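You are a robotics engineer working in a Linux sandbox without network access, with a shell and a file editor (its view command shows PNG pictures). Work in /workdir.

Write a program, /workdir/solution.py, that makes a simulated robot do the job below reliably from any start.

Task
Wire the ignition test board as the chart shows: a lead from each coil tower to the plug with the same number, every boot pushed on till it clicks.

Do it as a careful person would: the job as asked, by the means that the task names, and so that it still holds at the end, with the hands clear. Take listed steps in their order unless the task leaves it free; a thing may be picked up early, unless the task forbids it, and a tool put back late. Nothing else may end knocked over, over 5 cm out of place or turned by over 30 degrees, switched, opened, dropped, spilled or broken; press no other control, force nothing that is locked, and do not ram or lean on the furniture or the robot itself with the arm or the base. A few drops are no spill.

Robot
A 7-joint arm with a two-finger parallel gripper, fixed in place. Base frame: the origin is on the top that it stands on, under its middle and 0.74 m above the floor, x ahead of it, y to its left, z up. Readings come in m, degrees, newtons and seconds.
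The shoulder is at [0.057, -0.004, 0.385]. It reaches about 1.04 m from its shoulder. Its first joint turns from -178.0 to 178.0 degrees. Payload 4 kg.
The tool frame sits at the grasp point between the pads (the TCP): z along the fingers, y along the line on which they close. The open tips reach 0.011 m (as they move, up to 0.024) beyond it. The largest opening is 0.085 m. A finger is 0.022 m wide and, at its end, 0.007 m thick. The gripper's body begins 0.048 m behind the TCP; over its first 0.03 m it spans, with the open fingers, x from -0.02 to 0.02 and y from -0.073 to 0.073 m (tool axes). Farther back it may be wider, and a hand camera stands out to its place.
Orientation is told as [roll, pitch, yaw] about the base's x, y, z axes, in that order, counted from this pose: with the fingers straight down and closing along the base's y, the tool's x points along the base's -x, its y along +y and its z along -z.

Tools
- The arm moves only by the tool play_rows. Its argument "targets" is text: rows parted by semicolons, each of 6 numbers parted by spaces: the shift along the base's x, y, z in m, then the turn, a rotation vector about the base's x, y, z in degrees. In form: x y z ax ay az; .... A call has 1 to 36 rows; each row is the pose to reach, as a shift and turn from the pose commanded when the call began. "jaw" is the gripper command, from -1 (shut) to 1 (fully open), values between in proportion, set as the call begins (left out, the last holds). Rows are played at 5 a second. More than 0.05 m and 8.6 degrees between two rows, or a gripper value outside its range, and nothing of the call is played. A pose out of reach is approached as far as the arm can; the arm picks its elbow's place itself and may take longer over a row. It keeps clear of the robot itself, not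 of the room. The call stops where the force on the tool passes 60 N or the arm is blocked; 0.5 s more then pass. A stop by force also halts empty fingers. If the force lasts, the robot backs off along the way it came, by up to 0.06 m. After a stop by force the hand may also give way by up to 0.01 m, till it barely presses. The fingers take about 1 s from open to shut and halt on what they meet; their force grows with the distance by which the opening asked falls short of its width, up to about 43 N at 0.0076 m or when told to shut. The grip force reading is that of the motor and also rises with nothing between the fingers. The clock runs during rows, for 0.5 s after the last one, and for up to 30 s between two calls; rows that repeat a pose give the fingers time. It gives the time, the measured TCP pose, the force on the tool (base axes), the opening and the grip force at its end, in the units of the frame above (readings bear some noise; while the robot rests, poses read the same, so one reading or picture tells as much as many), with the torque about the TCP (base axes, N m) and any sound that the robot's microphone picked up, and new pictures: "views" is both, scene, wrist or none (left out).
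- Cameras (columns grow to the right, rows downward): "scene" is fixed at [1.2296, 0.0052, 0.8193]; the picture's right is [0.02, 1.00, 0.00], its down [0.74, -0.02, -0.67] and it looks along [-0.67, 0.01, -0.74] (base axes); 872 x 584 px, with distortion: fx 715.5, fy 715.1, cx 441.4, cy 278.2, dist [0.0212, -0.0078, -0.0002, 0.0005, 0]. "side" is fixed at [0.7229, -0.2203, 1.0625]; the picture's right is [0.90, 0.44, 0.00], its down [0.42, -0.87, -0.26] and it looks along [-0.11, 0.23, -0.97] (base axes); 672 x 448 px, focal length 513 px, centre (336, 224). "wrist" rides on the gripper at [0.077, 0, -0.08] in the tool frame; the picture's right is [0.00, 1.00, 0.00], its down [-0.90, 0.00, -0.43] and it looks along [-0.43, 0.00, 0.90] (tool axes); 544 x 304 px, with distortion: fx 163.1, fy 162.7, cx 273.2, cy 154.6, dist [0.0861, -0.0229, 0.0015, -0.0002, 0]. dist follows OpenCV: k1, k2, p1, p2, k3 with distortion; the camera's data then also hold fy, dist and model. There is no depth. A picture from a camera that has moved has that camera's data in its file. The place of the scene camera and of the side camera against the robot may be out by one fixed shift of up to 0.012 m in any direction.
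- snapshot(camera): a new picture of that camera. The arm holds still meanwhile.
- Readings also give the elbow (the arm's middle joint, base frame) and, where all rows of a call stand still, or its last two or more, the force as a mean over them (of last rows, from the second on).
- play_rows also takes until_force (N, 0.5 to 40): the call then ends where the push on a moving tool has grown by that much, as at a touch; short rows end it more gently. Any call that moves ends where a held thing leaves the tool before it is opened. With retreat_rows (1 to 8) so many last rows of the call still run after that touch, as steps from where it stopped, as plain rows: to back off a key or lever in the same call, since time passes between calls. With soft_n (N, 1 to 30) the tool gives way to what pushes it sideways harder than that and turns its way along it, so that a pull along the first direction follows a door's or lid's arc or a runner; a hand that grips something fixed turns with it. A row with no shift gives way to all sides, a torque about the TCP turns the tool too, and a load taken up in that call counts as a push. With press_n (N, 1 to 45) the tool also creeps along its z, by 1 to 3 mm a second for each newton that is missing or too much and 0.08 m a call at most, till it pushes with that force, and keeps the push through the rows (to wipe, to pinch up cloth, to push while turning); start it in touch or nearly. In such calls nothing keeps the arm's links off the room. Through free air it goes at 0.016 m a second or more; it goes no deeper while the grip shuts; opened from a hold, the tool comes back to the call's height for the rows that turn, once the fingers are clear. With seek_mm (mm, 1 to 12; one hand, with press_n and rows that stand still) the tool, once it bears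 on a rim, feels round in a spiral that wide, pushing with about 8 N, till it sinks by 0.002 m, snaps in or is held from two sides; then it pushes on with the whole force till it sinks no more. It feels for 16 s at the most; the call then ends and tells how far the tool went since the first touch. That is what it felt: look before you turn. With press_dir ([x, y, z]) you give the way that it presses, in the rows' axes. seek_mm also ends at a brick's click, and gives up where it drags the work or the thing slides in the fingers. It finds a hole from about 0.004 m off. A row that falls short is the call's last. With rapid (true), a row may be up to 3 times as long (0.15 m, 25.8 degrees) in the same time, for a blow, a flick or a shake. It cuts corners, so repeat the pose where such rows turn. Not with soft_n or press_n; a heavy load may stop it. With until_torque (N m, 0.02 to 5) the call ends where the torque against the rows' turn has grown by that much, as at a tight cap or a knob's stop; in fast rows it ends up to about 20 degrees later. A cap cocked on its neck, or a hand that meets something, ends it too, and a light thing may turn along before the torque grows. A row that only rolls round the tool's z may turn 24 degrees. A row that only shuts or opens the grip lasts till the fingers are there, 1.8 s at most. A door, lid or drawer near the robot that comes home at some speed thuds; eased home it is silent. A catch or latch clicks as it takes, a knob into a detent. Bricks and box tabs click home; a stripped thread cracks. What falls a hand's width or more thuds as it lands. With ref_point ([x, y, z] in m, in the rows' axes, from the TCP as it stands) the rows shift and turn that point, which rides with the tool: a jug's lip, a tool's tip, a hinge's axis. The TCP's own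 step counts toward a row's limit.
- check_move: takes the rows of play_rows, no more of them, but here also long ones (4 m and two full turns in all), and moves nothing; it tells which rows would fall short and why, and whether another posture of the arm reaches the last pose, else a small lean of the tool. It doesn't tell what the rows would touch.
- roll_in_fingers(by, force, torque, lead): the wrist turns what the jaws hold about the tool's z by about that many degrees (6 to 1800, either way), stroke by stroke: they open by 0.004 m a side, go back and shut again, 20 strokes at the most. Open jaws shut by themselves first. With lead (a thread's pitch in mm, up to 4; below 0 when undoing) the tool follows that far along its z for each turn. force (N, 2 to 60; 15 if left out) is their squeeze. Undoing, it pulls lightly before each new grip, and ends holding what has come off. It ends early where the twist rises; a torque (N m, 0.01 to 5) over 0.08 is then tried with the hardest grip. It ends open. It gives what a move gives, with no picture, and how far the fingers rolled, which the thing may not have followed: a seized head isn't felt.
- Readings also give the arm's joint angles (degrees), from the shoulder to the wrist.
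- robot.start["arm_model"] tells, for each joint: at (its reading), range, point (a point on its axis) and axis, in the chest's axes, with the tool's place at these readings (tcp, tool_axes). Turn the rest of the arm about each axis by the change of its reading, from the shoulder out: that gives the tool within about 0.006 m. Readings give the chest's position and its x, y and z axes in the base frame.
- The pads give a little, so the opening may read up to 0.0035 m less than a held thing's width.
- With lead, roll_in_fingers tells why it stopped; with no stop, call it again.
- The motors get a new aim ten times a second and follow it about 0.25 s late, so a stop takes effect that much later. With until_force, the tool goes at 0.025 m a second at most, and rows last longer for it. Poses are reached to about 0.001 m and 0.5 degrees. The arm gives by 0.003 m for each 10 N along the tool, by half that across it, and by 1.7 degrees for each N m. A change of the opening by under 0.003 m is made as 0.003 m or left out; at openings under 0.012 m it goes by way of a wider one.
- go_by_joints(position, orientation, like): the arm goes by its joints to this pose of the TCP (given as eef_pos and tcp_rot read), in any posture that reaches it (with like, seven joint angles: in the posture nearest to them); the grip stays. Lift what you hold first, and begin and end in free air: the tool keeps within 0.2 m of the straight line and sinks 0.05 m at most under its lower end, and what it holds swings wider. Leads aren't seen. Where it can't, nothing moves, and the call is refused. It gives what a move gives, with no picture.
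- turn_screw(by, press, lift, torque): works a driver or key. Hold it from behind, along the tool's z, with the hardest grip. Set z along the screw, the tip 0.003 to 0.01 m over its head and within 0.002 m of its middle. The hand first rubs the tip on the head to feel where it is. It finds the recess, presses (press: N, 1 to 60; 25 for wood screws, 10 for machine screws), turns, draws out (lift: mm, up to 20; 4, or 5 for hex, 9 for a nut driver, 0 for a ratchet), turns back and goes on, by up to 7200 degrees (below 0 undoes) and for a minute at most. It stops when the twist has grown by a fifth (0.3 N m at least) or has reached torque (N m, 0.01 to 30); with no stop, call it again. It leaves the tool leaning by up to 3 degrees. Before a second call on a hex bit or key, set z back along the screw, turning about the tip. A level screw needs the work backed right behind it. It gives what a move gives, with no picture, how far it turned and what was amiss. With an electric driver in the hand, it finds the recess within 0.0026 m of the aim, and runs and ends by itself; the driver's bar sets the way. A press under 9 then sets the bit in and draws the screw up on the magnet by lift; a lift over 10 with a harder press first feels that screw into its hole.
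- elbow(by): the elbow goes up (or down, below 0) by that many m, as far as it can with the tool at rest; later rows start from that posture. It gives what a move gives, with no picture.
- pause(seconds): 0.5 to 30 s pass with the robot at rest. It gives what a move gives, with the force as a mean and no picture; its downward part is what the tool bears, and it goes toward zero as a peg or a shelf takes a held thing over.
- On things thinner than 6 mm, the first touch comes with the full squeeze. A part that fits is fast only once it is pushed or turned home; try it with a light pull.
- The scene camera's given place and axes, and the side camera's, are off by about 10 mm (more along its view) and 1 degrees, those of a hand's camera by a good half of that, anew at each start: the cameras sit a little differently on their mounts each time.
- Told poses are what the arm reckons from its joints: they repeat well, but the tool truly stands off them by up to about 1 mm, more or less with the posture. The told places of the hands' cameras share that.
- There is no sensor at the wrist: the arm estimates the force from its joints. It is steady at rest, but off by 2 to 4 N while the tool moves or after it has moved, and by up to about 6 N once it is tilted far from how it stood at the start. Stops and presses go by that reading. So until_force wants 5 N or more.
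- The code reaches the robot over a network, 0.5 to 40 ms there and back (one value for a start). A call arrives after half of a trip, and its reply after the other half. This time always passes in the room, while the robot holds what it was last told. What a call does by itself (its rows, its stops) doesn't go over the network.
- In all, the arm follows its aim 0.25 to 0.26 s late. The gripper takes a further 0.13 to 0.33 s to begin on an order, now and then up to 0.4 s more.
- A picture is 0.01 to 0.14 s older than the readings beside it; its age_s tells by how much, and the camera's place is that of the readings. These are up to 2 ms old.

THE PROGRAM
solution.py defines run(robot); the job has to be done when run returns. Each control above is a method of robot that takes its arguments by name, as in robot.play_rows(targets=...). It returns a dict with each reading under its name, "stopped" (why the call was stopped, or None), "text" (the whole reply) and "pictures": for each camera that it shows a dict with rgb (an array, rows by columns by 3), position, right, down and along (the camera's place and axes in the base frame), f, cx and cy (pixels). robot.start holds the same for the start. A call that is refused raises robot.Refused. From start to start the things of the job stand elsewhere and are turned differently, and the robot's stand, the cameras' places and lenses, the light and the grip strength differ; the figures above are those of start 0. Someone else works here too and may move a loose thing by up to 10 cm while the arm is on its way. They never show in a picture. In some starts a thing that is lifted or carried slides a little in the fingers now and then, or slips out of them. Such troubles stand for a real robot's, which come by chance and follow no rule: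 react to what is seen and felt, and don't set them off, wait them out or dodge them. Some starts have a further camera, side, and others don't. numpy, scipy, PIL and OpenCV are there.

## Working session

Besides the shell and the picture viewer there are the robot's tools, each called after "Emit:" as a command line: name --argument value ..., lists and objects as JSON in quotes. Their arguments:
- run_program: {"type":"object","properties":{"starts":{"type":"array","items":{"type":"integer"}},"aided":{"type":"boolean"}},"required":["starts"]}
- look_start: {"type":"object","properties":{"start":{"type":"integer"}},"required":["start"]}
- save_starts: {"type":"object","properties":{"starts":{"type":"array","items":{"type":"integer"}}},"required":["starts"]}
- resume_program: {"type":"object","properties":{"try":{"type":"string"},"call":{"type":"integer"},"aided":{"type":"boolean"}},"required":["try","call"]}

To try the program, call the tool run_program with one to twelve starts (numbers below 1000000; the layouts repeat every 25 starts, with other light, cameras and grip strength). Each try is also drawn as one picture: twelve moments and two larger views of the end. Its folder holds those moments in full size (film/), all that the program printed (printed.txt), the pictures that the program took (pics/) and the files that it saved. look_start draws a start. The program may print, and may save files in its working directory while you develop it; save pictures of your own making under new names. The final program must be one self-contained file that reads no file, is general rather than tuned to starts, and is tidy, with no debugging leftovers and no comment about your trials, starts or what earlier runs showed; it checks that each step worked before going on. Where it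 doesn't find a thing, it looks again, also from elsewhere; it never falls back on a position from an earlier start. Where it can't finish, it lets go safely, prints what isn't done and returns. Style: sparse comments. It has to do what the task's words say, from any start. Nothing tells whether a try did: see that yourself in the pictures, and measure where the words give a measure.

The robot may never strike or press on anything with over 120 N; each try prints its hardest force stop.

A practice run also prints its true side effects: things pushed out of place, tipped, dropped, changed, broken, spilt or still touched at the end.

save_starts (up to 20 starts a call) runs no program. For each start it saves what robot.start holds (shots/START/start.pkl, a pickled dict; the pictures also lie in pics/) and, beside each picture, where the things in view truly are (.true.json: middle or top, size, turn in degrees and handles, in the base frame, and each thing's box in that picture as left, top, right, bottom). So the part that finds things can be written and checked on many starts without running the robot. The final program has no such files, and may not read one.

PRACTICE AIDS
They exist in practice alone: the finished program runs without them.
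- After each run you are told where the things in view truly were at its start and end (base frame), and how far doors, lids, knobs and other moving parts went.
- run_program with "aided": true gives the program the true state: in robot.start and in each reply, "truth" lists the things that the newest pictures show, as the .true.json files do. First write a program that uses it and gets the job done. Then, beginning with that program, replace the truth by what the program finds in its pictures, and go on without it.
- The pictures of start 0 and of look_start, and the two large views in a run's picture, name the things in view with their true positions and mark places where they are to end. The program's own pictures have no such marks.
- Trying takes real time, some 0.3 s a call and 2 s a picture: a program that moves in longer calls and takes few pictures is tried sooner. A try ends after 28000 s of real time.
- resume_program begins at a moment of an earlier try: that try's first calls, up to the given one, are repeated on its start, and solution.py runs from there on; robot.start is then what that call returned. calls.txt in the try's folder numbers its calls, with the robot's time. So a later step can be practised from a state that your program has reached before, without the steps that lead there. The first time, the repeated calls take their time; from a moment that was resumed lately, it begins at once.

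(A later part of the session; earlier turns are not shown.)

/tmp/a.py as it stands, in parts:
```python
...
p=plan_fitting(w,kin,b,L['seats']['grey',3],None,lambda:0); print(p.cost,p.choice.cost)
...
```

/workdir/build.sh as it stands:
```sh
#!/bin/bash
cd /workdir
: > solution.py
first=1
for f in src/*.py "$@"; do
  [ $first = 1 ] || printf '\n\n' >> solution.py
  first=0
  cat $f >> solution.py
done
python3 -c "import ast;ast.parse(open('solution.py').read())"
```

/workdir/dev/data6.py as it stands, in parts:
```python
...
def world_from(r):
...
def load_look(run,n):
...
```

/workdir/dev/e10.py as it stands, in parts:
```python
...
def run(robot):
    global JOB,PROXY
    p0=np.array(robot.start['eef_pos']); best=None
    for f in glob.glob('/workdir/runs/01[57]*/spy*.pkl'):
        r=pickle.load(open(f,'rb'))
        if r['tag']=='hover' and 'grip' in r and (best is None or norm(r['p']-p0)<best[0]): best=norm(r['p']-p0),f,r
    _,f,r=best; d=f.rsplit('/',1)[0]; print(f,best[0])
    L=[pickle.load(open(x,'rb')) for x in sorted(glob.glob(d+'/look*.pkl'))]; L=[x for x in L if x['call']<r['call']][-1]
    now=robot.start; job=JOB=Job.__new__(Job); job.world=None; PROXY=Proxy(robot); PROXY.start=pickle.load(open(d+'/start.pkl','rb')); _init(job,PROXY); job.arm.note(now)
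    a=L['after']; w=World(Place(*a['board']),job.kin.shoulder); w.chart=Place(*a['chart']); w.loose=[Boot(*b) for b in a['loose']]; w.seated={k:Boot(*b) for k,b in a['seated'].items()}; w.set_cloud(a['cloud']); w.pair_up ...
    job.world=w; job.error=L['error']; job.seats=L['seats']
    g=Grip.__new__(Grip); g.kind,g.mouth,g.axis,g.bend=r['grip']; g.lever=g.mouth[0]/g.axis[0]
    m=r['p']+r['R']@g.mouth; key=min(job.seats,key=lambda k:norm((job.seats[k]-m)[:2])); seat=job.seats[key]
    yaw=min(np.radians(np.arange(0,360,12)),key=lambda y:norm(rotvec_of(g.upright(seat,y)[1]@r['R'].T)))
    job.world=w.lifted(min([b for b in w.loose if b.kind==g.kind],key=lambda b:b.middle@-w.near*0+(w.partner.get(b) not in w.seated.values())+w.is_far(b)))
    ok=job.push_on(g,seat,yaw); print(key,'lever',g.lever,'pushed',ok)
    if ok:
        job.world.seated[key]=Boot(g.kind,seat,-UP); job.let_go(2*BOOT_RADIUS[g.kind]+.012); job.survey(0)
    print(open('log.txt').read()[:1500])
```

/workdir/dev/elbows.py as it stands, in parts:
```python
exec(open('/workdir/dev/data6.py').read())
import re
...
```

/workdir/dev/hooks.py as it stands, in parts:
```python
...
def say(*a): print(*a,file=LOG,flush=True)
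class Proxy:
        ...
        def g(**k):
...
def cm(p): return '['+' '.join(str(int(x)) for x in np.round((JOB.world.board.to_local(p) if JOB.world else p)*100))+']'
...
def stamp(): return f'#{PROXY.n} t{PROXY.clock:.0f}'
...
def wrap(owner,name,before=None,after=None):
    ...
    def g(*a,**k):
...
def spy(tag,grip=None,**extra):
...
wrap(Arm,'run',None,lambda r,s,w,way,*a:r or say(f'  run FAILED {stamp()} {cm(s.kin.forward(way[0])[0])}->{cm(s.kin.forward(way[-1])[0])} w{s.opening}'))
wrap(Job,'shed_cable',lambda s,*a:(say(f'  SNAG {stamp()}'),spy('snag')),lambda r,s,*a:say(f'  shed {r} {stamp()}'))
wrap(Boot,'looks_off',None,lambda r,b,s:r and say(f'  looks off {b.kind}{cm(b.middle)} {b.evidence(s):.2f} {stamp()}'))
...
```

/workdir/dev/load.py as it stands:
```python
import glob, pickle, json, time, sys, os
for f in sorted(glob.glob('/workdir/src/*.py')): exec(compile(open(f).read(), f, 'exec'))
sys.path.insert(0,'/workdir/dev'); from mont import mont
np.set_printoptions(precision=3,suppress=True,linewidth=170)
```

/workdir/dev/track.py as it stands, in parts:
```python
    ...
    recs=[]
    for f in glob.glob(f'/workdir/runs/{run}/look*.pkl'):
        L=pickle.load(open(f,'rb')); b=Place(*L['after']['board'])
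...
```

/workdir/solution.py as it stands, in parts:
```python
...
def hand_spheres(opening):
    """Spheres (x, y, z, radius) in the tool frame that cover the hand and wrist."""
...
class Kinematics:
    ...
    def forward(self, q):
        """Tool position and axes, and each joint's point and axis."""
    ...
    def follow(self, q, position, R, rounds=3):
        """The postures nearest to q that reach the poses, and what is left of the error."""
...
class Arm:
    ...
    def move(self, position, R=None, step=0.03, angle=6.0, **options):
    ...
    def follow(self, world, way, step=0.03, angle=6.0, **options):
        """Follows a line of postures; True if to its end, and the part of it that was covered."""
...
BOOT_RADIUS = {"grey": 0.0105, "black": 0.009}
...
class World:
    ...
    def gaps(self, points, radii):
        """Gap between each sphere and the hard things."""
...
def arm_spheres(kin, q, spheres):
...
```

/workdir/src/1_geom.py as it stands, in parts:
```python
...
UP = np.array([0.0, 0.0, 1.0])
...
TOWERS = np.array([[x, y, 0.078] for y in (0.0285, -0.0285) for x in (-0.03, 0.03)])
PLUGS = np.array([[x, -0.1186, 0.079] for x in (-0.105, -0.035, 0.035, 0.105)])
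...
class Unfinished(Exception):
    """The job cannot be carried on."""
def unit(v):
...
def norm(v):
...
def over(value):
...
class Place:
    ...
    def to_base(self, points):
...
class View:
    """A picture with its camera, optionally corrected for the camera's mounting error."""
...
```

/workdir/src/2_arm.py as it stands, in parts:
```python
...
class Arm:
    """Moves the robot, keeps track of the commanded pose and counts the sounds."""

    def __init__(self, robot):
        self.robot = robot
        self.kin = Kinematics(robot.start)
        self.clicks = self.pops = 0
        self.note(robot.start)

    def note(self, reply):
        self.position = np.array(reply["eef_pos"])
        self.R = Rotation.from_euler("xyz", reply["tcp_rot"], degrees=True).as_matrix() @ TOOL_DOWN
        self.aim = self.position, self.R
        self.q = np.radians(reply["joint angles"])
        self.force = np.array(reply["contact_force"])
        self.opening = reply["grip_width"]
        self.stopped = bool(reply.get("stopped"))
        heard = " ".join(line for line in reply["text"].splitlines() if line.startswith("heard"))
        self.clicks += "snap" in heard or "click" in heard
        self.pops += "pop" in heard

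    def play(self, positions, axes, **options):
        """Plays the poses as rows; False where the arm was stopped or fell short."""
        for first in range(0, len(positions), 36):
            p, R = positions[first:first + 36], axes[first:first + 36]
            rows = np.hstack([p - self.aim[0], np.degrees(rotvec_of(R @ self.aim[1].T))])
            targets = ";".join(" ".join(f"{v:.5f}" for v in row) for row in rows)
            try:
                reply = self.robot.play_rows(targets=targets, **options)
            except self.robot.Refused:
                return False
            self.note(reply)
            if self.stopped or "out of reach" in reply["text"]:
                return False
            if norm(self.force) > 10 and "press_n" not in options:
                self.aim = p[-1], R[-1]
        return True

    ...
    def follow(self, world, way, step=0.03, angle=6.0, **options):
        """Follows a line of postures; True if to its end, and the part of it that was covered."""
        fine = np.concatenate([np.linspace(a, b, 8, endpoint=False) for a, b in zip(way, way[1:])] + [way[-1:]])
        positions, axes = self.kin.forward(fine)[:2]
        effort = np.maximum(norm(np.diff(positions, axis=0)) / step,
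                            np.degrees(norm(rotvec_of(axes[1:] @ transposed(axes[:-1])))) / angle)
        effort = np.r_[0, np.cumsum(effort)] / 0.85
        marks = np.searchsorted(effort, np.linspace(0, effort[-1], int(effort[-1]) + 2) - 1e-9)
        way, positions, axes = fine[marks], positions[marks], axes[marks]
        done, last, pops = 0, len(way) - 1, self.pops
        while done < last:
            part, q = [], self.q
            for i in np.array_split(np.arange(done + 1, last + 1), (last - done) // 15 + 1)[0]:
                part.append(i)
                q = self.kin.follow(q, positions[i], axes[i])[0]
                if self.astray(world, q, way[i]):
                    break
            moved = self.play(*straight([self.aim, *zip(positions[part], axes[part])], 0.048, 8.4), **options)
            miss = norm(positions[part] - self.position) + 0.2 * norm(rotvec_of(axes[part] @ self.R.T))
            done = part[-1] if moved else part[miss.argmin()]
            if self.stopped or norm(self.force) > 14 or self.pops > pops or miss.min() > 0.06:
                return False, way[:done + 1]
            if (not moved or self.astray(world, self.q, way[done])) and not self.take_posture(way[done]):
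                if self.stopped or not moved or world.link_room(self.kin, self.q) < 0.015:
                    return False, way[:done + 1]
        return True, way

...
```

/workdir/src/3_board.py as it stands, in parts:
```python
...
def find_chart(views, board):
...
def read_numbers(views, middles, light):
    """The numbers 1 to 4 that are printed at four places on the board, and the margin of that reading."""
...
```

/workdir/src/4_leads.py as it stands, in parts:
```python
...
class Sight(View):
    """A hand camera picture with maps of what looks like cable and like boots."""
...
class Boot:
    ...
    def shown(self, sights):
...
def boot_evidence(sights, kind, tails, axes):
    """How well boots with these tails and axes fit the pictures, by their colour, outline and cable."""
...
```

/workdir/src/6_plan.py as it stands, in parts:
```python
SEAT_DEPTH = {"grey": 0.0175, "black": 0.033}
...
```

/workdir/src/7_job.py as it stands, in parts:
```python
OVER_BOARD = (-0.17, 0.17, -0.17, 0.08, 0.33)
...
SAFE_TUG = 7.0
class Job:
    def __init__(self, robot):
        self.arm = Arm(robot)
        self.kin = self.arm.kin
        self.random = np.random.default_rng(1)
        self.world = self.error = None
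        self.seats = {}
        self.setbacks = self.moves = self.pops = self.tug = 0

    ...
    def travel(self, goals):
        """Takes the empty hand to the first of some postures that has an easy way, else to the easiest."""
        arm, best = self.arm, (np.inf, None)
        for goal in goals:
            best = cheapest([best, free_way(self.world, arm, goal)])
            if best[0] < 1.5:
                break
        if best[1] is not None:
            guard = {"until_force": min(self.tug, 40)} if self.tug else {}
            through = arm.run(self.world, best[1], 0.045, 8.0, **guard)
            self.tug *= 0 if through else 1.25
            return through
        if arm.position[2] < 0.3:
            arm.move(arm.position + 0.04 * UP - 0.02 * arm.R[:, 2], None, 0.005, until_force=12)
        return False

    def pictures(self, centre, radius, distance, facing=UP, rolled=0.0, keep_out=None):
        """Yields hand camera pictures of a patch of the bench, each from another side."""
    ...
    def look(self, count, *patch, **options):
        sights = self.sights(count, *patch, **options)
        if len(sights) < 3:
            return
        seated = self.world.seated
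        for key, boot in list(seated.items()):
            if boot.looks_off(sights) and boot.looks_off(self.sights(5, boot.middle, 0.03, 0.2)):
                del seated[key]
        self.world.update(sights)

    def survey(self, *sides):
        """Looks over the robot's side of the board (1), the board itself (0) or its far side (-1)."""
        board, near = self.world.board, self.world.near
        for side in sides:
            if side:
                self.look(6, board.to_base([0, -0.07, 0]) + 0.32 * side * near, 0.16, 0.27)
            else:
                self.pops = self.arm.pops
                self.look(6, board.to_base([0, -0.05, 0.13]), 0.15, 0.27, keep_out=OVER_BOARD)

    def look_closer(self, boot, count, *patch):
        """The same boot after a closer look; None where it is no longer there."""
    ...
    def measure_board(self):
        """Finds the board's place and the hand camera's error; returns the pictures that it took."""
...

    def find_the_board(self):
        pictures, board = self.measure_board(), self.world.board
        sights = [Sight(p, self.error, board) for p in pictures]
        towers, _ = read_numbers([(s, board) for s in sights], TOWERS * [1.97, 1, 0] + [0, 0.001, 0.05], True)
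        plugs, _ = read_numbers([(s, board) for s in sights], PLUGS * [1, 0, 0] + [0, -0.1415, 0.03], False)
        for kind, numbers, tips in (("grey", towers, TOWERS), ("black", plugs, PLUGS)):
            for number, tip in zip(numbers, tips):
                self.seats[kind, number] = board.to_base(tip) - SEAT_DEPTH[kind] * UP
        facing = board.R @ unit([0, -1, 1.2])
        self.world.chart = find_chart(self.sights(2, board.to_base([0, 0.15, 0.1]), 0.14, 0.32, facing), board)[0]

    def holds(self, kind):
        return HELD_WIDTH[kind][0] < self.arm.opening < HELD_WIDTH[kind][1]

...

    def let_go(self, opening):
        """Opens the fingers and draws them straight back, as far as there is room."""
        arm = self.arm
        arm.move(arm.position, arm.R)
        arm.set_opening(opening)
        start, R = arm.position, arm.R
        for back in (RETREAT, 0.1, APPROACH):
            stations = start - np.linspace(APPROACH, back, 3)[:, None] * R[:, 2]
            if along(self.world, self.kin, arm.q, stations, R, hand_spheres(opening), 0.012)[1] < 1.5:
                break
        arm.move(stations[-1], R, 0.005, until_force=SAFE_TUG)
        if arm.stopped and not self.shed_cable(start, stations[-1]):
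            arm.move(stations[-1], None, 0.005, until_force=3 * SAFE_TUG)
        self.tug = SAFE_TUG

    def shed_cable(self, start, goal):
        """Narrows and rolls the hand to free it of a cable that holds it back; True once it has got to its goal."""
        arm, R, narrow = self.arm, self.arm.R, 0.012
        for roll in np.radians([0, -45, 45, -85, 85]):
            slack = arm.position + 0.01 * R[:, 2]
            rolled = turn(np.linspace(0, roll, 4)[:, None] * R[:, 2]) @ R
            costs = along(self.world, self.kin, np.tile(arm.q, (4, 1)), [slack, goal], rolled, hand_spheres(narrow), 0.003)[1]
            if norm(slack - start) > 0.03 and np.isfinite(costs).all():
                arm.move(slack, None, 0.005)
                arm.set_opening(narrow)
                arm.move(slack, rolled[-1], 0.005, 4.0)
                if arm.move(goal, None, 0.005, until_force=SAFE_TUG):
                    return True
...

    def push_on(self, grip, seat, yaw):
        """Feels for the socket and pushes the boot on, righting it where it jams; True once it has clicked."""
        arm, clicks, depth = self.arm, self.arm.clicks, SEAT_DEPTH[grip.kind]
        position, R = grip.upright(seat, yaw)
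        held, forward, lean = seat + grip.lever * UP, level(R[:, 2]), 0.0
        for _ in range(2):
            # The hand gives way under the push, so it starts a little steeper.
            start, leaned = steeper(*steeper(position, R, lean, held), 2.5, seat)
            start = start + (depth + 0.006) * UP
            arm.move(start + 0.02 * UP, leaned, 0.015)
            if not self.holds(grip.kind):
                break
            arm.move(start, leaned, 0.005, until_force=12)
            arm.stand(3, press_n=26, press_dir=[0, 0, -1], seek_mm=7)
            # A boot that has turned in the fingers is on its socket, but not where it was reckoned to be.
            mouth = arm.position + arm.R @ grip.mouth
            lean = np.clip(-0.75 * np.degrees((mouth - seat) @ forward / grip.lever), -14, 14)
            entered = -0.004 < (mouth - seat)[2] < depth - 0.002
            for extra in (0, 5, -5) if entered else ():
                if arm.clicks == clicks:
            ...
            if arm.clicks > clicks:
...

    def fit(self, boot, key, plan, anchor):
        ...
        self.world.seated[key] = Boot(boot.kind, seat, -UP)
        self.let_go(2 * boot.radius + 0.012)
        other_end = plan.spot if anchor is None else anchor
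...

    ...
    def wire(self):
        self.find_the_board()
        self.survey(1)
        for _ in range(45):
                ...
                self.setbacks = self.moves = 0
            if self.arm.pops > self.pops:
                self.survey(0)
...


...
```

```bash
cd /workdir && cat > dev/heights.py <<'E'
exec(open('/workdir/dev/data6.py').read())
rises=np.arange(-.005,.0121,.0005)
def rise(sights,b):
    sh=np.array([[x,y,0] for x in (-.001,0,.001) for y in (-.001,0,.001)])
    tails=(b.tail+rises[:,None,None]*UP+sh).reshape(-1,3)
    s=boot_evidence(sights,b.kind,tails,np.tile(b.axis,(len(tails),1))).reshape(len(rises),-1).max(1)
    wgt=over(s-s.max()+.03); return (wgt@rises)/wgt.sum(),s.max()
for run in sys.argv[1:]:
    fs=sorted(glob.glob(f'/workdir/runs/{run}/look*.pkl'))
    for f in fs[-1:]:
        L=load_look(run,int(f[-6:-4])); w=world_from(L['after'])
        T=[x for x in L['truth'] if 'boot' in x['name']]
        line=''
        for k,b in sorted(w.seated.items()):
            r,s=rise(L['sights'],b); t=min(T,key=lambda x:norm(x['centre']-b.middle))
            line+=f"{k[0][0]}{k[1]} {r*1e3:4.1f}/{s*10:2.0f}/{b.shown(L['sights']):.0f}{'' if abs(t['centre'][2]-.084)<.0006 else '*%.0f'%(t['centre'][2]*1e3-84)} "
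        print(run[2:].replace('_start','_').ljust(5),line)
E
python3 dev/heights.py $(cd runs; ls -d 015* 017* 024* 025*)
```

```text
5_0   b1 -2.9/ 7/4 b2 -2.3/ 6/4 b3 -3.0/ 8/3 b4 -2.6/ 8/3 g1  1.1/ 5/3 g2 -1.3/ 4/4 g3  3.9/ 4/3 g4  1.2/ 5/4 
5_1   b1 -2.2/ 8/4 b2 -2.3/ 9/4 b3 -1.7/ 8/5 b4 -1.0/ 9/5 g1  4.0/ 4/4 g2  0.9/ 4/4 g3 -2.1/ 4/4 g4 -0.2/ 6/4 
5_12  b1 -1.2/ 8/2 b2 -0.7/ 8/3 b3  0.1/ 7/4 b4 -1.3/ 9/4 g1  0.3/ 4/4 g2  0.1/ 2/3*1 g3  1.9/ 5/3 g4  1.1/ 6/4 
5_2   b1  3.5/ 0/0 b2  3.5/ 0/0 b3  3.5/ 0/0 g1  3.5/ 0/1 g2  3.5/ 0/0 g3  3.5/ 0/1 
5_3   b1 -3.1/ 9/4 b2 -2.7/ 8/4 b3 -3.5/ 6/4 b4 -0.4/ 6/3 g1  0.7/ 5/5 g2  0.3/ 5/5 g3  0.5/ 6/5 g4 -0.9/ 5/5 
5_5   b1 -4.0/ 8/4 b2 -4.1/ 7/4 b3 -3.9/ 6/4 b4 -3.5/ 6/4 g1  6.5/ 4/4 g2 -0.1/ 5/4 g3  1.8/ 3/4 g4 -0.2/ 6/4 
7_10  b1 -0.8/ 8/4 b2 -0.8/ 6/5 b3 -1.1/ 8/5 b4 -2.0/10/5 g1  1.1/ 5/5*1 g2  0.6/ 5/5 g3 -1.9/ 4/4 g4  0.3/ 6/5 
7_11  b1 -3.2/ 8/4 b2 -2.2/ 8/5 b3 -2.5/ 8/4 b4 -1.7/ 8/4 g1  0.6/ 4/4 g2 -0.9/ 5/5 g3 -1.4/ 4/4 g4 -0.6/ 5/4 
7_13  b1 -1.7/10/4 b2 -1.0/10/4 b3 -1.9/10/4 b4 -0.3/10/4 g1  0.9/ 5/4 g2  0.2/ 5/4 g3  1.7/ 5/4 g4  0.6/ 5/4 
7_4   b1 -2.8/10/4 b2 -1.0/ 8/4 b3 -1.2/ 8/4 b4 -1.6/10/3 g1  0.1/ 5/4 g2 -1.0/ 5/4 g3  0.8/ 5/4 g4 -0.5/ 5/4 
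7_6   b1 -0.9/ 8/3 b2 -0.9/ 8/4 b3 -1.9/ 8/4 b4 -3.5/10/4 g1 -0.6/ 5/5 g2 -0.0/ 5/4 g3  0.6/ 5/4 g4  1.0/ 6/5*1 
7_7   b1 -1.7/ 9/3 b2 -1.9/ 8/4 b3 -1.9/ 9/5 b4 -1.4/ 9/5 g1  3.2/ 5/4*2 g2  1.6/ 5/4 g3  1.1/ 5/4 g4  0.8/ 5/5 
7_8   b1 -0.2/ 7/3 b2 -1.0/ 9/4 b3 -1.0/ 9/5 b4 -1.0/10/5 g1  1.5/ 5/5 g2  1.0/ 4/5 g3  1.0/ 5/4 g4  0.8/ 5/5 
7_9   b1 -0.8/ 8/4 b2 -2.3/ 7/4 b3 -2.7/ 6/4 b4 -2.5/ 7/4 g1 -0.2/ 5/4*1 g2 -1.6/ 4/5 g3 -2.0/ 5/5 g4 -1.8/ 5/5 Traceback (most recent call last):
  File "/workdir/dev/heights.py", line 11, in <module>
    L=load_look(run,int(f[-6:-4])); w=world_from(L['after'])
  File "<string>", line 48, in load_look
FileNotFoundError: [Errno 2] No such file or directory: '/workdir/runs/024_start7/start.pkl'
```

```bash
cd /workdir && python3 - <<'E'
def sub(f,a,b,n=1):
    s=open(f).read(); assert s.count(a)>=1,(f,a); assert n!=1 or s.count(a)==1,(f,a,s.count(a)); open(f,'w').write(s.replace(a,b))
f='src/7_job.py'
s=open(f).read()
a=s.index("        arm.move(stations[-1], R, 0.005, until_force=SAFE_TUG)"); b=s.index("    def push_on(self")
s=s[:a]+'''        arm.move(stations[-1], R, 0.005, until_force=SAFE_TUG)
        if arm.stopped and way_in is not None:
            self.back_out(start, way_in)
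        self.tug = SAFE_TUG

    def back_out(self, start, way_in):
        """Sheds a cable that the hand has caught by going out as it came in, with the fingers just clear of the boot."""
        arm, behind = self.arm, 0.035
        positions, axes = self.kin.forward(way_in[::-1])[:2]
        way = self.kin.follow(way_in[::-1], positions - behind * axes[..., 2], axes, 6)[0]
        free = self.world.gaps(*arm_spheres(self.kin, way, hand_spheres(arm.opening))).min(-1) > 0.003
        way = way[np.logical_and.accumulate(free & (norm(positions - start) < 0.22))]
        arm.move(start - behind * arm.R[:, 2], None, 0.005, until_force=SAFE_TUG)
        if len(way):
            arm.follow(self.world, np.vstack([arm.q, way]), until_force=SAFE_TUG)

'''+s[b:]
open(f,'w').write(s)
sub(f,"def let_go(self, opening):","def let_go(self, opening, way_in=None):")
sub(f,"self.let_go(2 * boot.radius + 0.012)","self.let_go(2 * boot.radius + 0.012, plan.way)")
sub(f,"self.tug *= 0 if through else 1.25","self.tug *= 0 if through else 1.12")
sub('dev/hooks.py',"wrap(Job,'shed_cable',lambda s,*a:(say(f'  SNAG {stamp()}'),spy('snag')),lambda r,s,*a:say(f'  shed {r} {stamp()}'))","wrap(Job,'back_out',lambda s,*a:(say(f'  SNAG {stamp()}'),spy('snag')),lambda r,s,*a:(say(f'  backed out {stamp()} {cm(s.arm.position)}'),spy('out')))")
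sub('dev/e10.py',"job.let_go(2*BOOT_RADIUS[g.kind]+.012)","job.let_go(2*BOOT_RADIUS[g.kind]+.012,pickle.load(open('/workdir/dev/way.pkl','rb')))")
E
cat >> /tmp/a.py <<'E'
pickle.dump(p.way,open('/workdir/dev/way.pkl','wb'))
E
python3 /tmp/a.py | head -1; ./build.sh dev/hooks.py >/dev/null; cat dev/e10.py >> solution.py
```

```text
4.735435443947772 2.8091158912563836
```

Emit:
resume_program --try "017_start7" --call 385 --aided true

```text
start 7: the program ran to its end; ended at 760 s after 40 calls; force stops 0; side effects: none; picture: runs/026_start7/film.png
truly, at the start (base frame, m): ignition lead middle [0.742, -0.45, 0.005]; long plug boot middle [0.679, -0.588, 0.009], turned 144.0 degrees; short coil boot middle [0.639, -0.541, 0.011], turned 144.0 degrees; ignition lead middle [0.7, -0.319, 0.005]; long plug boot middle [0.612, -0.442, 0.009], turned 133.0 degrees; short coil boot middle [0.581, -0.388, 0.011], turned 133.0 degrees; ignition lead middle [0.393, 0.03, 0.005]; long plug boot middle [0.323, -0.107, 0.009], turned 142.0 degrees; short coil boot middle [0.288, -0.055, 0.011], turned 142.0 degrees; ignition lead middle [0.39, 0.174, 0.005]; long plug boot middle [0.275, 0.081, 0.009], turned 116.0 degrees; short coil boot middle [0.262, 0.124, 0.011], turned 123.0 degrees; wiring chart middle [0.258, -0.342, 0.133], turned 128.0 degrees
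truly, at the end (base frame, m): ignition lead middle [0.514, -0.138, 0.147]; long plug boot middle [0.386, -0.038, 0.028], turned -121.0 degrees; short coil boot middle [0.492, -0.258, 0.084], turned -26.0 degrees; ignition lead middle [0.405, -0.038, 0.012]; long plug boot middle [0.303, -0.156, 0.011], turned -33.0 degrees; short coil boot middle [0.366, -0.163, 0.026], turned -31.0 degrees; ignition lead middle [0.553, -0.266, 0.192]; long plug boot middle [0.648, -0.208, 0.085], turned -35.0 degrees; short coil boot middle [0.452, -0.216, 0.091], turned -69.0 degrees; ignition lead middle [0.566, -0.202, 0.221]; long plug boot middle [0.599, -0.158, 0.084], turned -85.0 degrees; short coil boot middle [0.532, -0.218, 0.084], turned -25.0 degrees
/workdir/runs/017_start7/spy0385.pkl 0.0007810249675906718
('grey', 3) lever 0.021000000000000015 pushed True
   spy #1 in hand 0 -0 1 tilt 3
   ! #7 play uf7.0 row 12: F changed by as much as was asked; the c [-6 6 13] [3 5 0] 0.0324
  SNAG #7 t684
   ! #10 play uf7.0 row 3: F changed by as much as was asked; the co [-5 6 17] [ 3  2 -2] 0.0324
  backed out #10 t688 [-5 6 17]
   ! #12 play uf7.0 row 3: F changed by as much as was asked; the co [-5 4 20] [ 1  3 -5] 0.0324
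  run FAILED #13 t693 [-5 6 17]->[-8 -2 37] w0.0324
   ! #14 play uf7.840000000000001 row 2: F changed by as much as was asked; the co [-4 5 20] [ 2  4 -2] 0.0324
  run FAILED #15 t696 [-5 6 17]->[7 4 38] w0.0324
   ! #16 play uf8.780800000000001 row 2: F changed by as much as was asked; the co [-2 5 21] [ 4  3 -2] 0.0324
  run FAILED #17 t700 [-5 6 17]->[-3 -8 36] w0.0324
   ! #18 play uf9.834496000000001 row 2: F changed by as much as was asked; the co [-5 5 20] [ 3  5 -3] 0.0321
  run FAILED #19 t704 [-5 6 17]->[-7 -6 39] w0.0324
   ! #20 play uf11.014635520000002 row 2: F changed by as much as was asked; the co [-6 4 20] [ 0  5 -5] 0.0324
  run FAILED #21 t707 [-5 6 17]->[-11 -7 38] w0.0324
   ! #22 play uf12.336391782400003 row 2: F changed by as much as was asked; the co [-7 3 20] [ 0  3 -5] 0.0321
  run FAILED #23 t712 [-5 6 18]->[-1 -3 37] w0.0321
   ! #24 play uf13.816758796288005 row 2: F changed by as much as was asked; the co [-3 6 20] [ 6  4 -4] 0.0321
  run FAILED #25 t715 [-6 6 18]->[3 12 28] w0.0324
   ! #26 play uf15.474769851842566 row 2: F changed by as much as was asked; the co [-5 4 21] [ 0  6 -5
```

```bash
cd /workdir && python3 - <<'E'
def sub(f,a,b,n=1):
    s=open(f).read(); assert s.count(a)>=1,(f,a); assert n!=1 or s.count(a)==1,(f,a,s.count(a)); open(f,'w').write(s.replace(a,b))
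f='src/7_job.py'
s=open(f).read()
a=s.index("    def back_out(self"); b=s.index("    def push_on(self")
s=s[:a]+'''    def back_out(self, start, way_in):
        """Sheds a cable that the hand has caught by going out as it came in."""
        arm, way = self.arm, way_in[::-1]
        way = way[np.logical_and.accumulate(norm(self.kin.forward(way)[0] - start) < 0.25)]
        arm.move(start + 0.01 * UP, None, 0.005, until_force=SAFE_TUG)
        arm.follow(self.world, np.vstack([arm.q, way]), until_force=SAFE_TUG)

'''+s[b:]
open(f,'w').write(s)
E
./build.sh dev/hooks.py >/dev/null; cat dev/e10.py >> solution.py; sed -i 's/\[:1500\]/[:900]/' solution.py dev/e10.py
```

```text
(no output)
```

Emit:
resume_program --try "017_start7" --call 385 --aided true

```text
start 7: the program ran to its end; ended at 737 s after 36 calls; force stops 0; side effects: none; picture: runs/027_start7/film.png
truly, at the start (base frame, m): ignition lead middle [0.742, -0.45, 0.005]; long plug boot middle [0.679, -0.588, 0.009], turned 144.0 degrees; short coil boot middle [0.639, -0.541, 0.011], turned 144.0 degrees; ignition lead middle [0.7, -0.319, 0.005]; long plug boot middle [0.612, -0.442, 0.009], turned 133.0 degrees; short coil boot middle [0.581, -0.388, 0.011], turned 133.0 degrees; ignition lead middle [0.393, 0.03, 0.005]; long plug boot middle [0.323, -0.107, 0.009], turned 142.0 degrees; short coil boot middle [0.288, -0.055, 0.011], turned 142.0 degrees; ignition lead middle [0.39, 0.174, 0.005]; long plug boot middle [0.275, 0.081, 0.009], turned 116.0 degrees; short coil boot middle [0.262, 0.124, 0.011], turned 123.0 degrees; wiring chart middle [0.258, -0.342, 0.133], turned 128.0 degrees
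truly, at the end (base frame, m): ignition lead middle [0.515, -0.136, 0.145]; long plug boot middle [0.385, -0.041, 0.027], turned -111.0 degrees; short coil boot middle [0.492, -0.258, 0.084], turned -26.0 degrees; ignition lead middle [0.405, -0.038, 0.012]; long plug boot middle [0.303, -0.156, 0.012], turned -32.0 degrees; short coil boot middle [0.366, -0.163, 0.026], turned -31.0 degrees; ignition lead middle [0.551, -0.269, 0.182]; long plug boot middle [0.648, -0.208, 0.084], turned -31.0 degrees; short coil boot middle [0.45, -0.216, 0.085], turned -75.0 degrees; ignition lead middle [0.566, -0.203, 0.221]; long plug boot middle [0.599, -0.158, 0.084], turned -85.0 degrees; short coil boot middle [0.532, -0.218, 0.084], turned -25.0 degrees; wiring chart middle [0.258, -0.342, 0.133], turned 128.0 degrees
/workdir/runs/017_start7/spy0385.pkl 0.0007810249675906718
('grey', 3) lever 0.021000000000000015 pushed True
   spy #1 in hand 0 -0 1 tilt 3
   ! #7 play uf7.0 row 12: F changed by as much as was asked; the c [-5 6 13] [3 4 0] 0.0324
  SNAG #7 t684
   ! #10 play uf7.0 row 4: F changed by as much as was asked; the co [-1 4 17] [1 0 2] 0.0327
  backed out #10 t690 [-1 4 17]
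  looks off grey[-3 3 8] 0.29 #26 t725
 L1 #36 t737 n6: b[18 9 1]10
```

```bash
cd /workdir && python3 - <<'E'
def sub(f,a,b,n=1):
    s=open(f).read(); assert s.count(a)>=1,(f,a); assert n!=1 or s.count(a)==1,(f,a,s.count(a)); open(f,'w').write(s.replace(a,b))
f='src/2_arm.py'
sub(f,"self.clicks = self.pops = 0","self.clicks = self.jolts = 0")
sub(f,'self.pops += "pop" in heard','self.jolts += "pop" in heard')
sub(f,'keeps track of the commanded pose and counts the sounds.','keeps track of the commanded pose, and counts the clicks and what may have loosened a boot.')
sub(f,'''            if self.stopped or "out of reach" in reply["text"]:
                return False
            if norm(self.force) > 10 and "press_n" not in options:
                self.aim = p[-1], R[-1]
''','''            pressing = "press_n" in options
            self.jolts += not pressing and (self.stopped or norm(self.force) > 14)
            if self.stopped or "out of reach" in reply["text"]:
                return False
            if norm(self.force) > 10 and not pressing:
                self.aim = p[-1], R[-1]
''')
sub(f,"done, last, pops = 0, len(way) - 1, self.pops","done, last, jolts = 0, len(way) - 1, self.jolts")
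sub(f,"if self.stopped or norm(self.force) > 14 or self.pops > pops or miss.min() > 0.06:","if self.jolts > jolts or miss.min() > 0.06:")
f='src/7_job.py'
sub(f,"self.setbacks = self.moves = self.pops = self.tug = 0","self.setbacks = self.moves = self.jolts = self.tug = 0")
sub(f,'''        for key, boot in list(seated.items()):
''','''        for key, boot in list(seated.items()) if self.arm.jolts > self.jolts else ():
''')
sub(f,'''                self.pops = self.arm.pops
                self.look(6, board.to_base([0, -0.05, 0.13]), 0.15, 0.27, keep_out=OVER_BOARD)
''','''                self.look(6, board.to_base([0, -0.05, 0.13]), 0.15, 0.27, keep_out=OVER_BOARD)
                self.jolts = self.arm.jolts
''')
sub(f,"if self.arm.pops > self.pops:","if self.arm.jolts > self.jolts and self.world.seated:")
E
cat src/3_board.py
```

```text
def board_pattern():
    """Points on the board's top faces and the bench around it, with their rough colours."""
    parts = [((-0.2, 0.2, -0.19, 0.09, 0.0), (175, 165, 140)), (PLATE, (55, 80, 105)), (STRAP, (175, 95, 55)),
             (BLOCK, (175, 95, 55)), (RAIL, (160, 160, 160)), (COIL, (45, 45, 45))]
    xy = grid(np.arange(-0.196, 0.2, 0.008), np.arange(-0.188, 0.09, 0.008))
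    z, colour = np.zeros(len(xy)), np.zeros((len(xy), 3))
    for (x0, x1, y0, y1, top), rgb in parts:
        inside = (xy[:, 0] > x0) & (xy[:, 0] < x1) & (xy[:, 1] > y0) & (xy[:, 1] < y1)
        z[inside], colour[inside] = top, rgb
    return np.column_stack([xy, z]), np.log(colour + 10)


def chart_pattern():
    """Points on the chart's face, from the middle of its foot, with their rough colours."""
    parts = [((-0.19, 0.135, 0.262, 0.288), 110), ((-0.162, 0.169, 0.045, 0.083), 140),
             ((-0.164, 0.171, 0.019, 0.032), 135), ((0.095, 0.175, 0.16, 0.22), 145),
             ((-0.082, 0.084, 0.133, 0.245), 55)]
    xv = grid(np.arange(-0.2, 0.201, 0.008), np.arange(0.006, 0.295, 0.008))
    shade = np.full(len(xv), 190.0)
    for (x0, x1, v0, v1), grey in parts:
        shade[(xv[:, 0] > x0) & (xv[:, 0] < x1) & (xv[:, 1] > v0) & (xv[:, 1] < v1)] = grey
    for x in (-0.126, -0.042, 0.042, 0.126):
        shade[norm(xv - [x, 0.066]) < 0.01] = 60
    points = np.column_stack([xv[:, 0], xv[:, 1] * np.sin(CHART_LEAN), xv[:, 1] * np.cos(CHART_LEAN)])
    return points, np.log(np.tile(shade[:, None], 3) + 10)


def likeness(view, image, points, colours):
    """Correlation of the expected with the seen colours, for one set of points or a stack of sets."""
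    uv, seen = view.sees(points)
    weight = seen[..., None].astype(np.float32)
    count = np.maximum(weight.sum(-2, keepdims=True), 1)

    def centred(values):
        values = values - 0.6 * values.mean(-1, keepdims=True)
        return (values - (values * weight).sum(-2, keepdims=True) / count) * weight

    a, b = centred(sample(image, uv)), centred(colours)
    match = (a * b).sum((-1, -2)) / np.sqrt((a * a).sum((-1, -2)) * (b * b).sum((-1, -2)) + 1e-9)
    return match * np.sqrt(seen.mean(-1))


def placed(poses, points):
    return points @ transposed(turn(poses[:, 2:] * UP)) + (poses * [1, 1, 0])[:, None]


def polish(score, start, steps):
    steps = np.asarray(steps, float)
    simplex = np.vstack([np.zeros(len(steps)), np.eye(len(steps))])
    best = minimize(lambda x: -score(start + x * steps), simplex[0], method="Nelder-Mead",
                    options={"initial_simplex": simplex, "xatol": 0.03, "fatol": 1e-4})
    return start + best.x * steps, -best.fun


def best_place(views, pattern, poses):
    """The pose on the bench, out of the given ones and then refined, at which a pattern fits the pictures best."""
    points, colours = pattern
    coarse = [v.log_colour(0.005 * v.focal[0] + 1) for v in views]
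    fine = [v.log_colour(1.5) for v in views]

    def score(poses, images, every):
        where = placed(poses, points[::every])
        return np.mean([likeness(v, i, where, colours[::every]) for v, i in zip(views, images)], axis=0)

    scores = np.concatenate([score(part, coarse, 5) for part in np.array_split(poses, len(poses) // 500 + 1)])
    fits = [polish(lambda p: score(p[None], fine, 1)[0], poses[i], (0.01, 0.01, 0.05))
            for i in np.argsort(-scores)[:4]]
    pose, quality = max(fits, key=lambda fit: fit[1])
    return Place(*pose), quality


def find_board(view):
    """The board's rough place in one picture, searched about the copper-coloured patches."""
    red, green, blue = cv2.split(view.log_colour(1.5))
    copper = cv2.GaussianBlur(red - green + 0.3 * (green - blue), (0, 0), 0.004 * view.focal[0])
    rows, columns = np.nonzero(copper == cv2.dilate(copper, np.ones((15, 15))))
    spots = view.on_level(np.column_stack([columns, rows]), BLOCK[4])
    order = [i for i in np.argsort(-copper[rows, columns]) if norm(spots[i]) < 1.0][:12]
    if not order:
        return None
    yaws = np.radians(np.arange(0, 360, 4))
    middles = (spots[order][:, None] - apply(turn(yaws[:, None] * UP), BRASS[4])).reshape(-1, 3)
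    board, quality = best_place([view], board_pattern(), np.column_stack([middles[:, :2], np.tile(yaws, len(order))]))
    return board if quality > 0.3 else None


def find_chart(views, board):
    near = grid(np.arange(-0.24, 0.25, 0.02), np.arange(0.04, 0.33, 0.02), np.radians(np.arange(-40, 41, 8)))
    poses = np.column_stack([board.to_base(near * [1, 1, 0])[:, :2], near[:, 2] + board.yaw])
    return best_place(views, chart_pattern(), poses)


def brass_spots(view):
    red, green, blue = cv2.split(view.log_colour(0.6))
    yellow = np.minimum(red, green + 0.3) - blue - 2 * np.maximum(red - green - 0.4, 0)
    yellow *= np.exp(0.5 * (green - 5))
    smooth = cv2.GaussianBlur(yellow, (0, 0), 1.3)
    contrast = smooth - cv2.medianBlur(cv2.GaussianBlur(yellow, (0, 0), 5), 5)
    peaks = (contrast == cv2.dilate(contrast, np.ones((11, 11)))) & (contrast > 0.08)
    peaks[:8] = peaks[-8:] = peaks[:, :8] = peaks[:, -8:] = False
    offsets = np.arange(-7, 8)
    spots = []
    for row, column in zip(*np.nonzero(peaks)):
        patch = yellow[row - 7:row + 8, column - 7:column + 8]
        floor = np.median(patch)
        rise = smooth[row, column] - floor
        weight = np.clip(patch - floor - 0.4 * rise, 0, 0.35 * rise)
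        total = weight.sum()
        if total > 0 and weight[1:-1, 1:-1].sum() > 0.95 * total:
            spots.append([column + weight.sum(0) @ offsets / total, row + weight.sum(1) @ offsets / total])
    return np.array(spots).reshape(-1, 2)


def calibrate(pictures, board):
    """Solves the hand camera's mounting error and the board's place together, from the brass tips."""
    points, colours = board_pattern()
    images = [View(p).log_colour(2.0) for p in pictures]
    spread = np.array([0.006, 0.006, 0.012, 0.012, 0.012, 0.012])

    def score(x):
        where = Place(*x[3:]).to_base(points[::2])
        error = np.r_[x[:3], 0, 0, 0]
        return np.mean([likeness(View(p, error), i, where, colours[::2]) for p, i in zip(pictures, images)])

    x, _ = polish(score, np.r_[0, 0, 0, board.pose], (0.006, 0.006, 0.01, 0.01, 0.01, 0.03))
    x = np.r_[x[:3], 0, 0, 0, x[3:]]
    spots = [brass_spots(View(p)) for p in pictures]

    def expected(x):
        where = Place(*x[6:]).to_base(BRASS)
        return np.array([View(p, x[:6]).project(where)[0] for p in pictures])

    for reach in (12, 5, 2):
        uv = expected(x)
        seen = np.full_like(uv, np.inf)
        for i, found in enumerate(spots):
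            if len(found):
                seen[i] = found[norm(uv[i][:, None] - found).argmin(1)]
        used = norm(seen - uv) < reach
        if used.sum() < 15 or used[:, 4].sum() < 2:
            return None
        fit = least_squares(lambda x: np.r_[(expected(x) - seen)[used].ravel() / 0.3, x[:6] / spread], x,
                            loss="soft_l1", x_scale=0.01)
        x = fit.x
    return (x[:6], Place(*x[6:])) if np.median(np.abs(fit.fun)) < 1.5 else None


DIGITS = {1: [[(-4, 6), (0, 9), (0, -9)], [(-5, -9), (5, -9)]],
          2: [[(-5, 5), (-3, 8), (0, 9), (4, 7), (4, 3), (-5, -7), (-5, -9), (5, -9)]],
          3: [[(-5, 6), (0, 9), (4, 7), (4, 3), (-1, 0), (5, -3), (4, -7), (0, -9), (-5, -6)]],
          4: [[(3, -9), (3, 9), (-6, -4), (7, -4)]]}


def read_numbers(views, middles, light):
    """The numbers 1 to 4 that are printed at four places on the board, and the margin of that reading."""
    size = 0.00095 if light else 0.0008
    templates = {}
    for digit, strokes in DIGITS.items():
        canvas = np.zeros((52, 40), np.uint8)
        cv2.polylines(canvas, [np.int32(np.array(s) * [2, -2] + [20, 26]) for s in strokes], False, 255, 6)
        templates[digit] = cv2.GaussianBlur(canvas.astype(np.float32), (0, 0), 2.5)
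    down, right = np.mgrid[-32:32, -26:26] * size / 2
    patch = np.stack([right, -down, 0 * down], axis=-1)
    scores = np.zeros((4, 5))
    for view, board in views:
        grey = view.log_colour(0.3).mean(2) * (1 if light else -1)
        for i, middle in enumerate(middles):
            uv, seen = view.project(board.to_base(middle + patch))
            if seen.all():
                for digit, template in templates.items():
                    match = cv2.matchTemplate(sample(grey, uv), template, cv2.TM_CCOEFF_NORMED).max()
                    scores[i, digit] += max(match, 0) ** 3
    ranked = sorted(itertools.permutations(DIGITS), key=lambda order: -scores[range(4), order].sum())
    return ranked[0], scores[range(4), ranked[0]].sum() - scores[range(4), ranked[1]].sum()
```

```bash
cd /workdir && python3 - <<'E'
def sub(f,a,b,n=1):
    s=open(f).read(); assert s.count(a)>=1,(f,a); assert n!=1 or s.count(a)==1,(f,a,s.count(a)); open(f,'w').write(s.replace(a,b))
f='src/3_board.py'
sub(f,"def read_numbers(views, middles, light):","def read_numbers(views, board, middles, light):")
sub(f,"    for view, board in views:\n","    for view in views:\n")
f='src/7_job.py'
s=open(f).read()
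a=s.index("    def find_the_board(self"); b=s.index("    def holds(self")
s=s[:a]+'''    def read_board(self, pictures):
        """Reads the numbers of the towers and plugs, from more pictures where these leave a doubt."""
        board = self.world.board
        for _ in range(4):
            views = [View(p, self.error) for p in pictures]
            towers, tower_margin = read_numbers(views, board, TOWERS * [1.97, 1, 0] + [0, 0.001, 0.05], True)
            plugs, plug_margin = read_numbers(views, board, PLUGS * [1, 0, 0] + [0, -0.1415, 0.03], False)
            if min(tower_margin, plug_margin) > 0.5:
                break
            pictures += itertools.islice(self.pictures(board.to_base([0, -0.06, 0.04]), 0.1, 0.16), 3)
        else:
            raise Unfinished("the numbers on the board could not be read")
        for kind, numbers, tips in (("grey", towers, TOWERS), ("black", plugs, PLUGS)):
            for number, tip in zip(numbers, tips):
                self.seats[kind, number] = board.to_base(tip) - SEAT_DEPTH[kind] * UP

    def measure_chart(self):
        board, sights = self.world.board, []
        for picture in self.pictures(board.to_base([0, 0.15, 0.1]), 0.14, 0.32, board.R @ unit([0, -1, 1.2])):
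            sights.append(Sight(picture, self.error, board))
            chart, quality = find_chart(sights[-3:], board) if len(sights) > 1 else (None, 0)
            if quality > 0.55 - 0.02 * len(sights):
                self.world.chart = chart
                return

'''+s[b:]
open(f,'w').write(s)
sub(f,"        self.find_the_board()\n","        self.read_board(self.measure_board())\n        self.measure_chart()\n")
E
grep -h "^chart" runs/01[057]*/log.txt | awk '{print $NF}' | sort | tr '\n' ' '; echo; grep -h "^numbers" runs/01[057]*/log.txt | awk '{print $NF}' | sort | head -5 | tr '\n' ' '; grep -n "find_the_board\|read_numbers" dev/hooks.py; ./build.sh dev/hooks.py; mkdir -p bak/src_028; cp src/*.py bak/src_028
```

```text
0.52 0.60 0.61 0.62 0.63 0.65 0.67 0.69 
0.57 0.82 1.32 1.40 1.51 87:wrap(None,'read_numbers',None,lambda r,*a:say('numbers',r[0],f'{r[1]:.2f}'))
```

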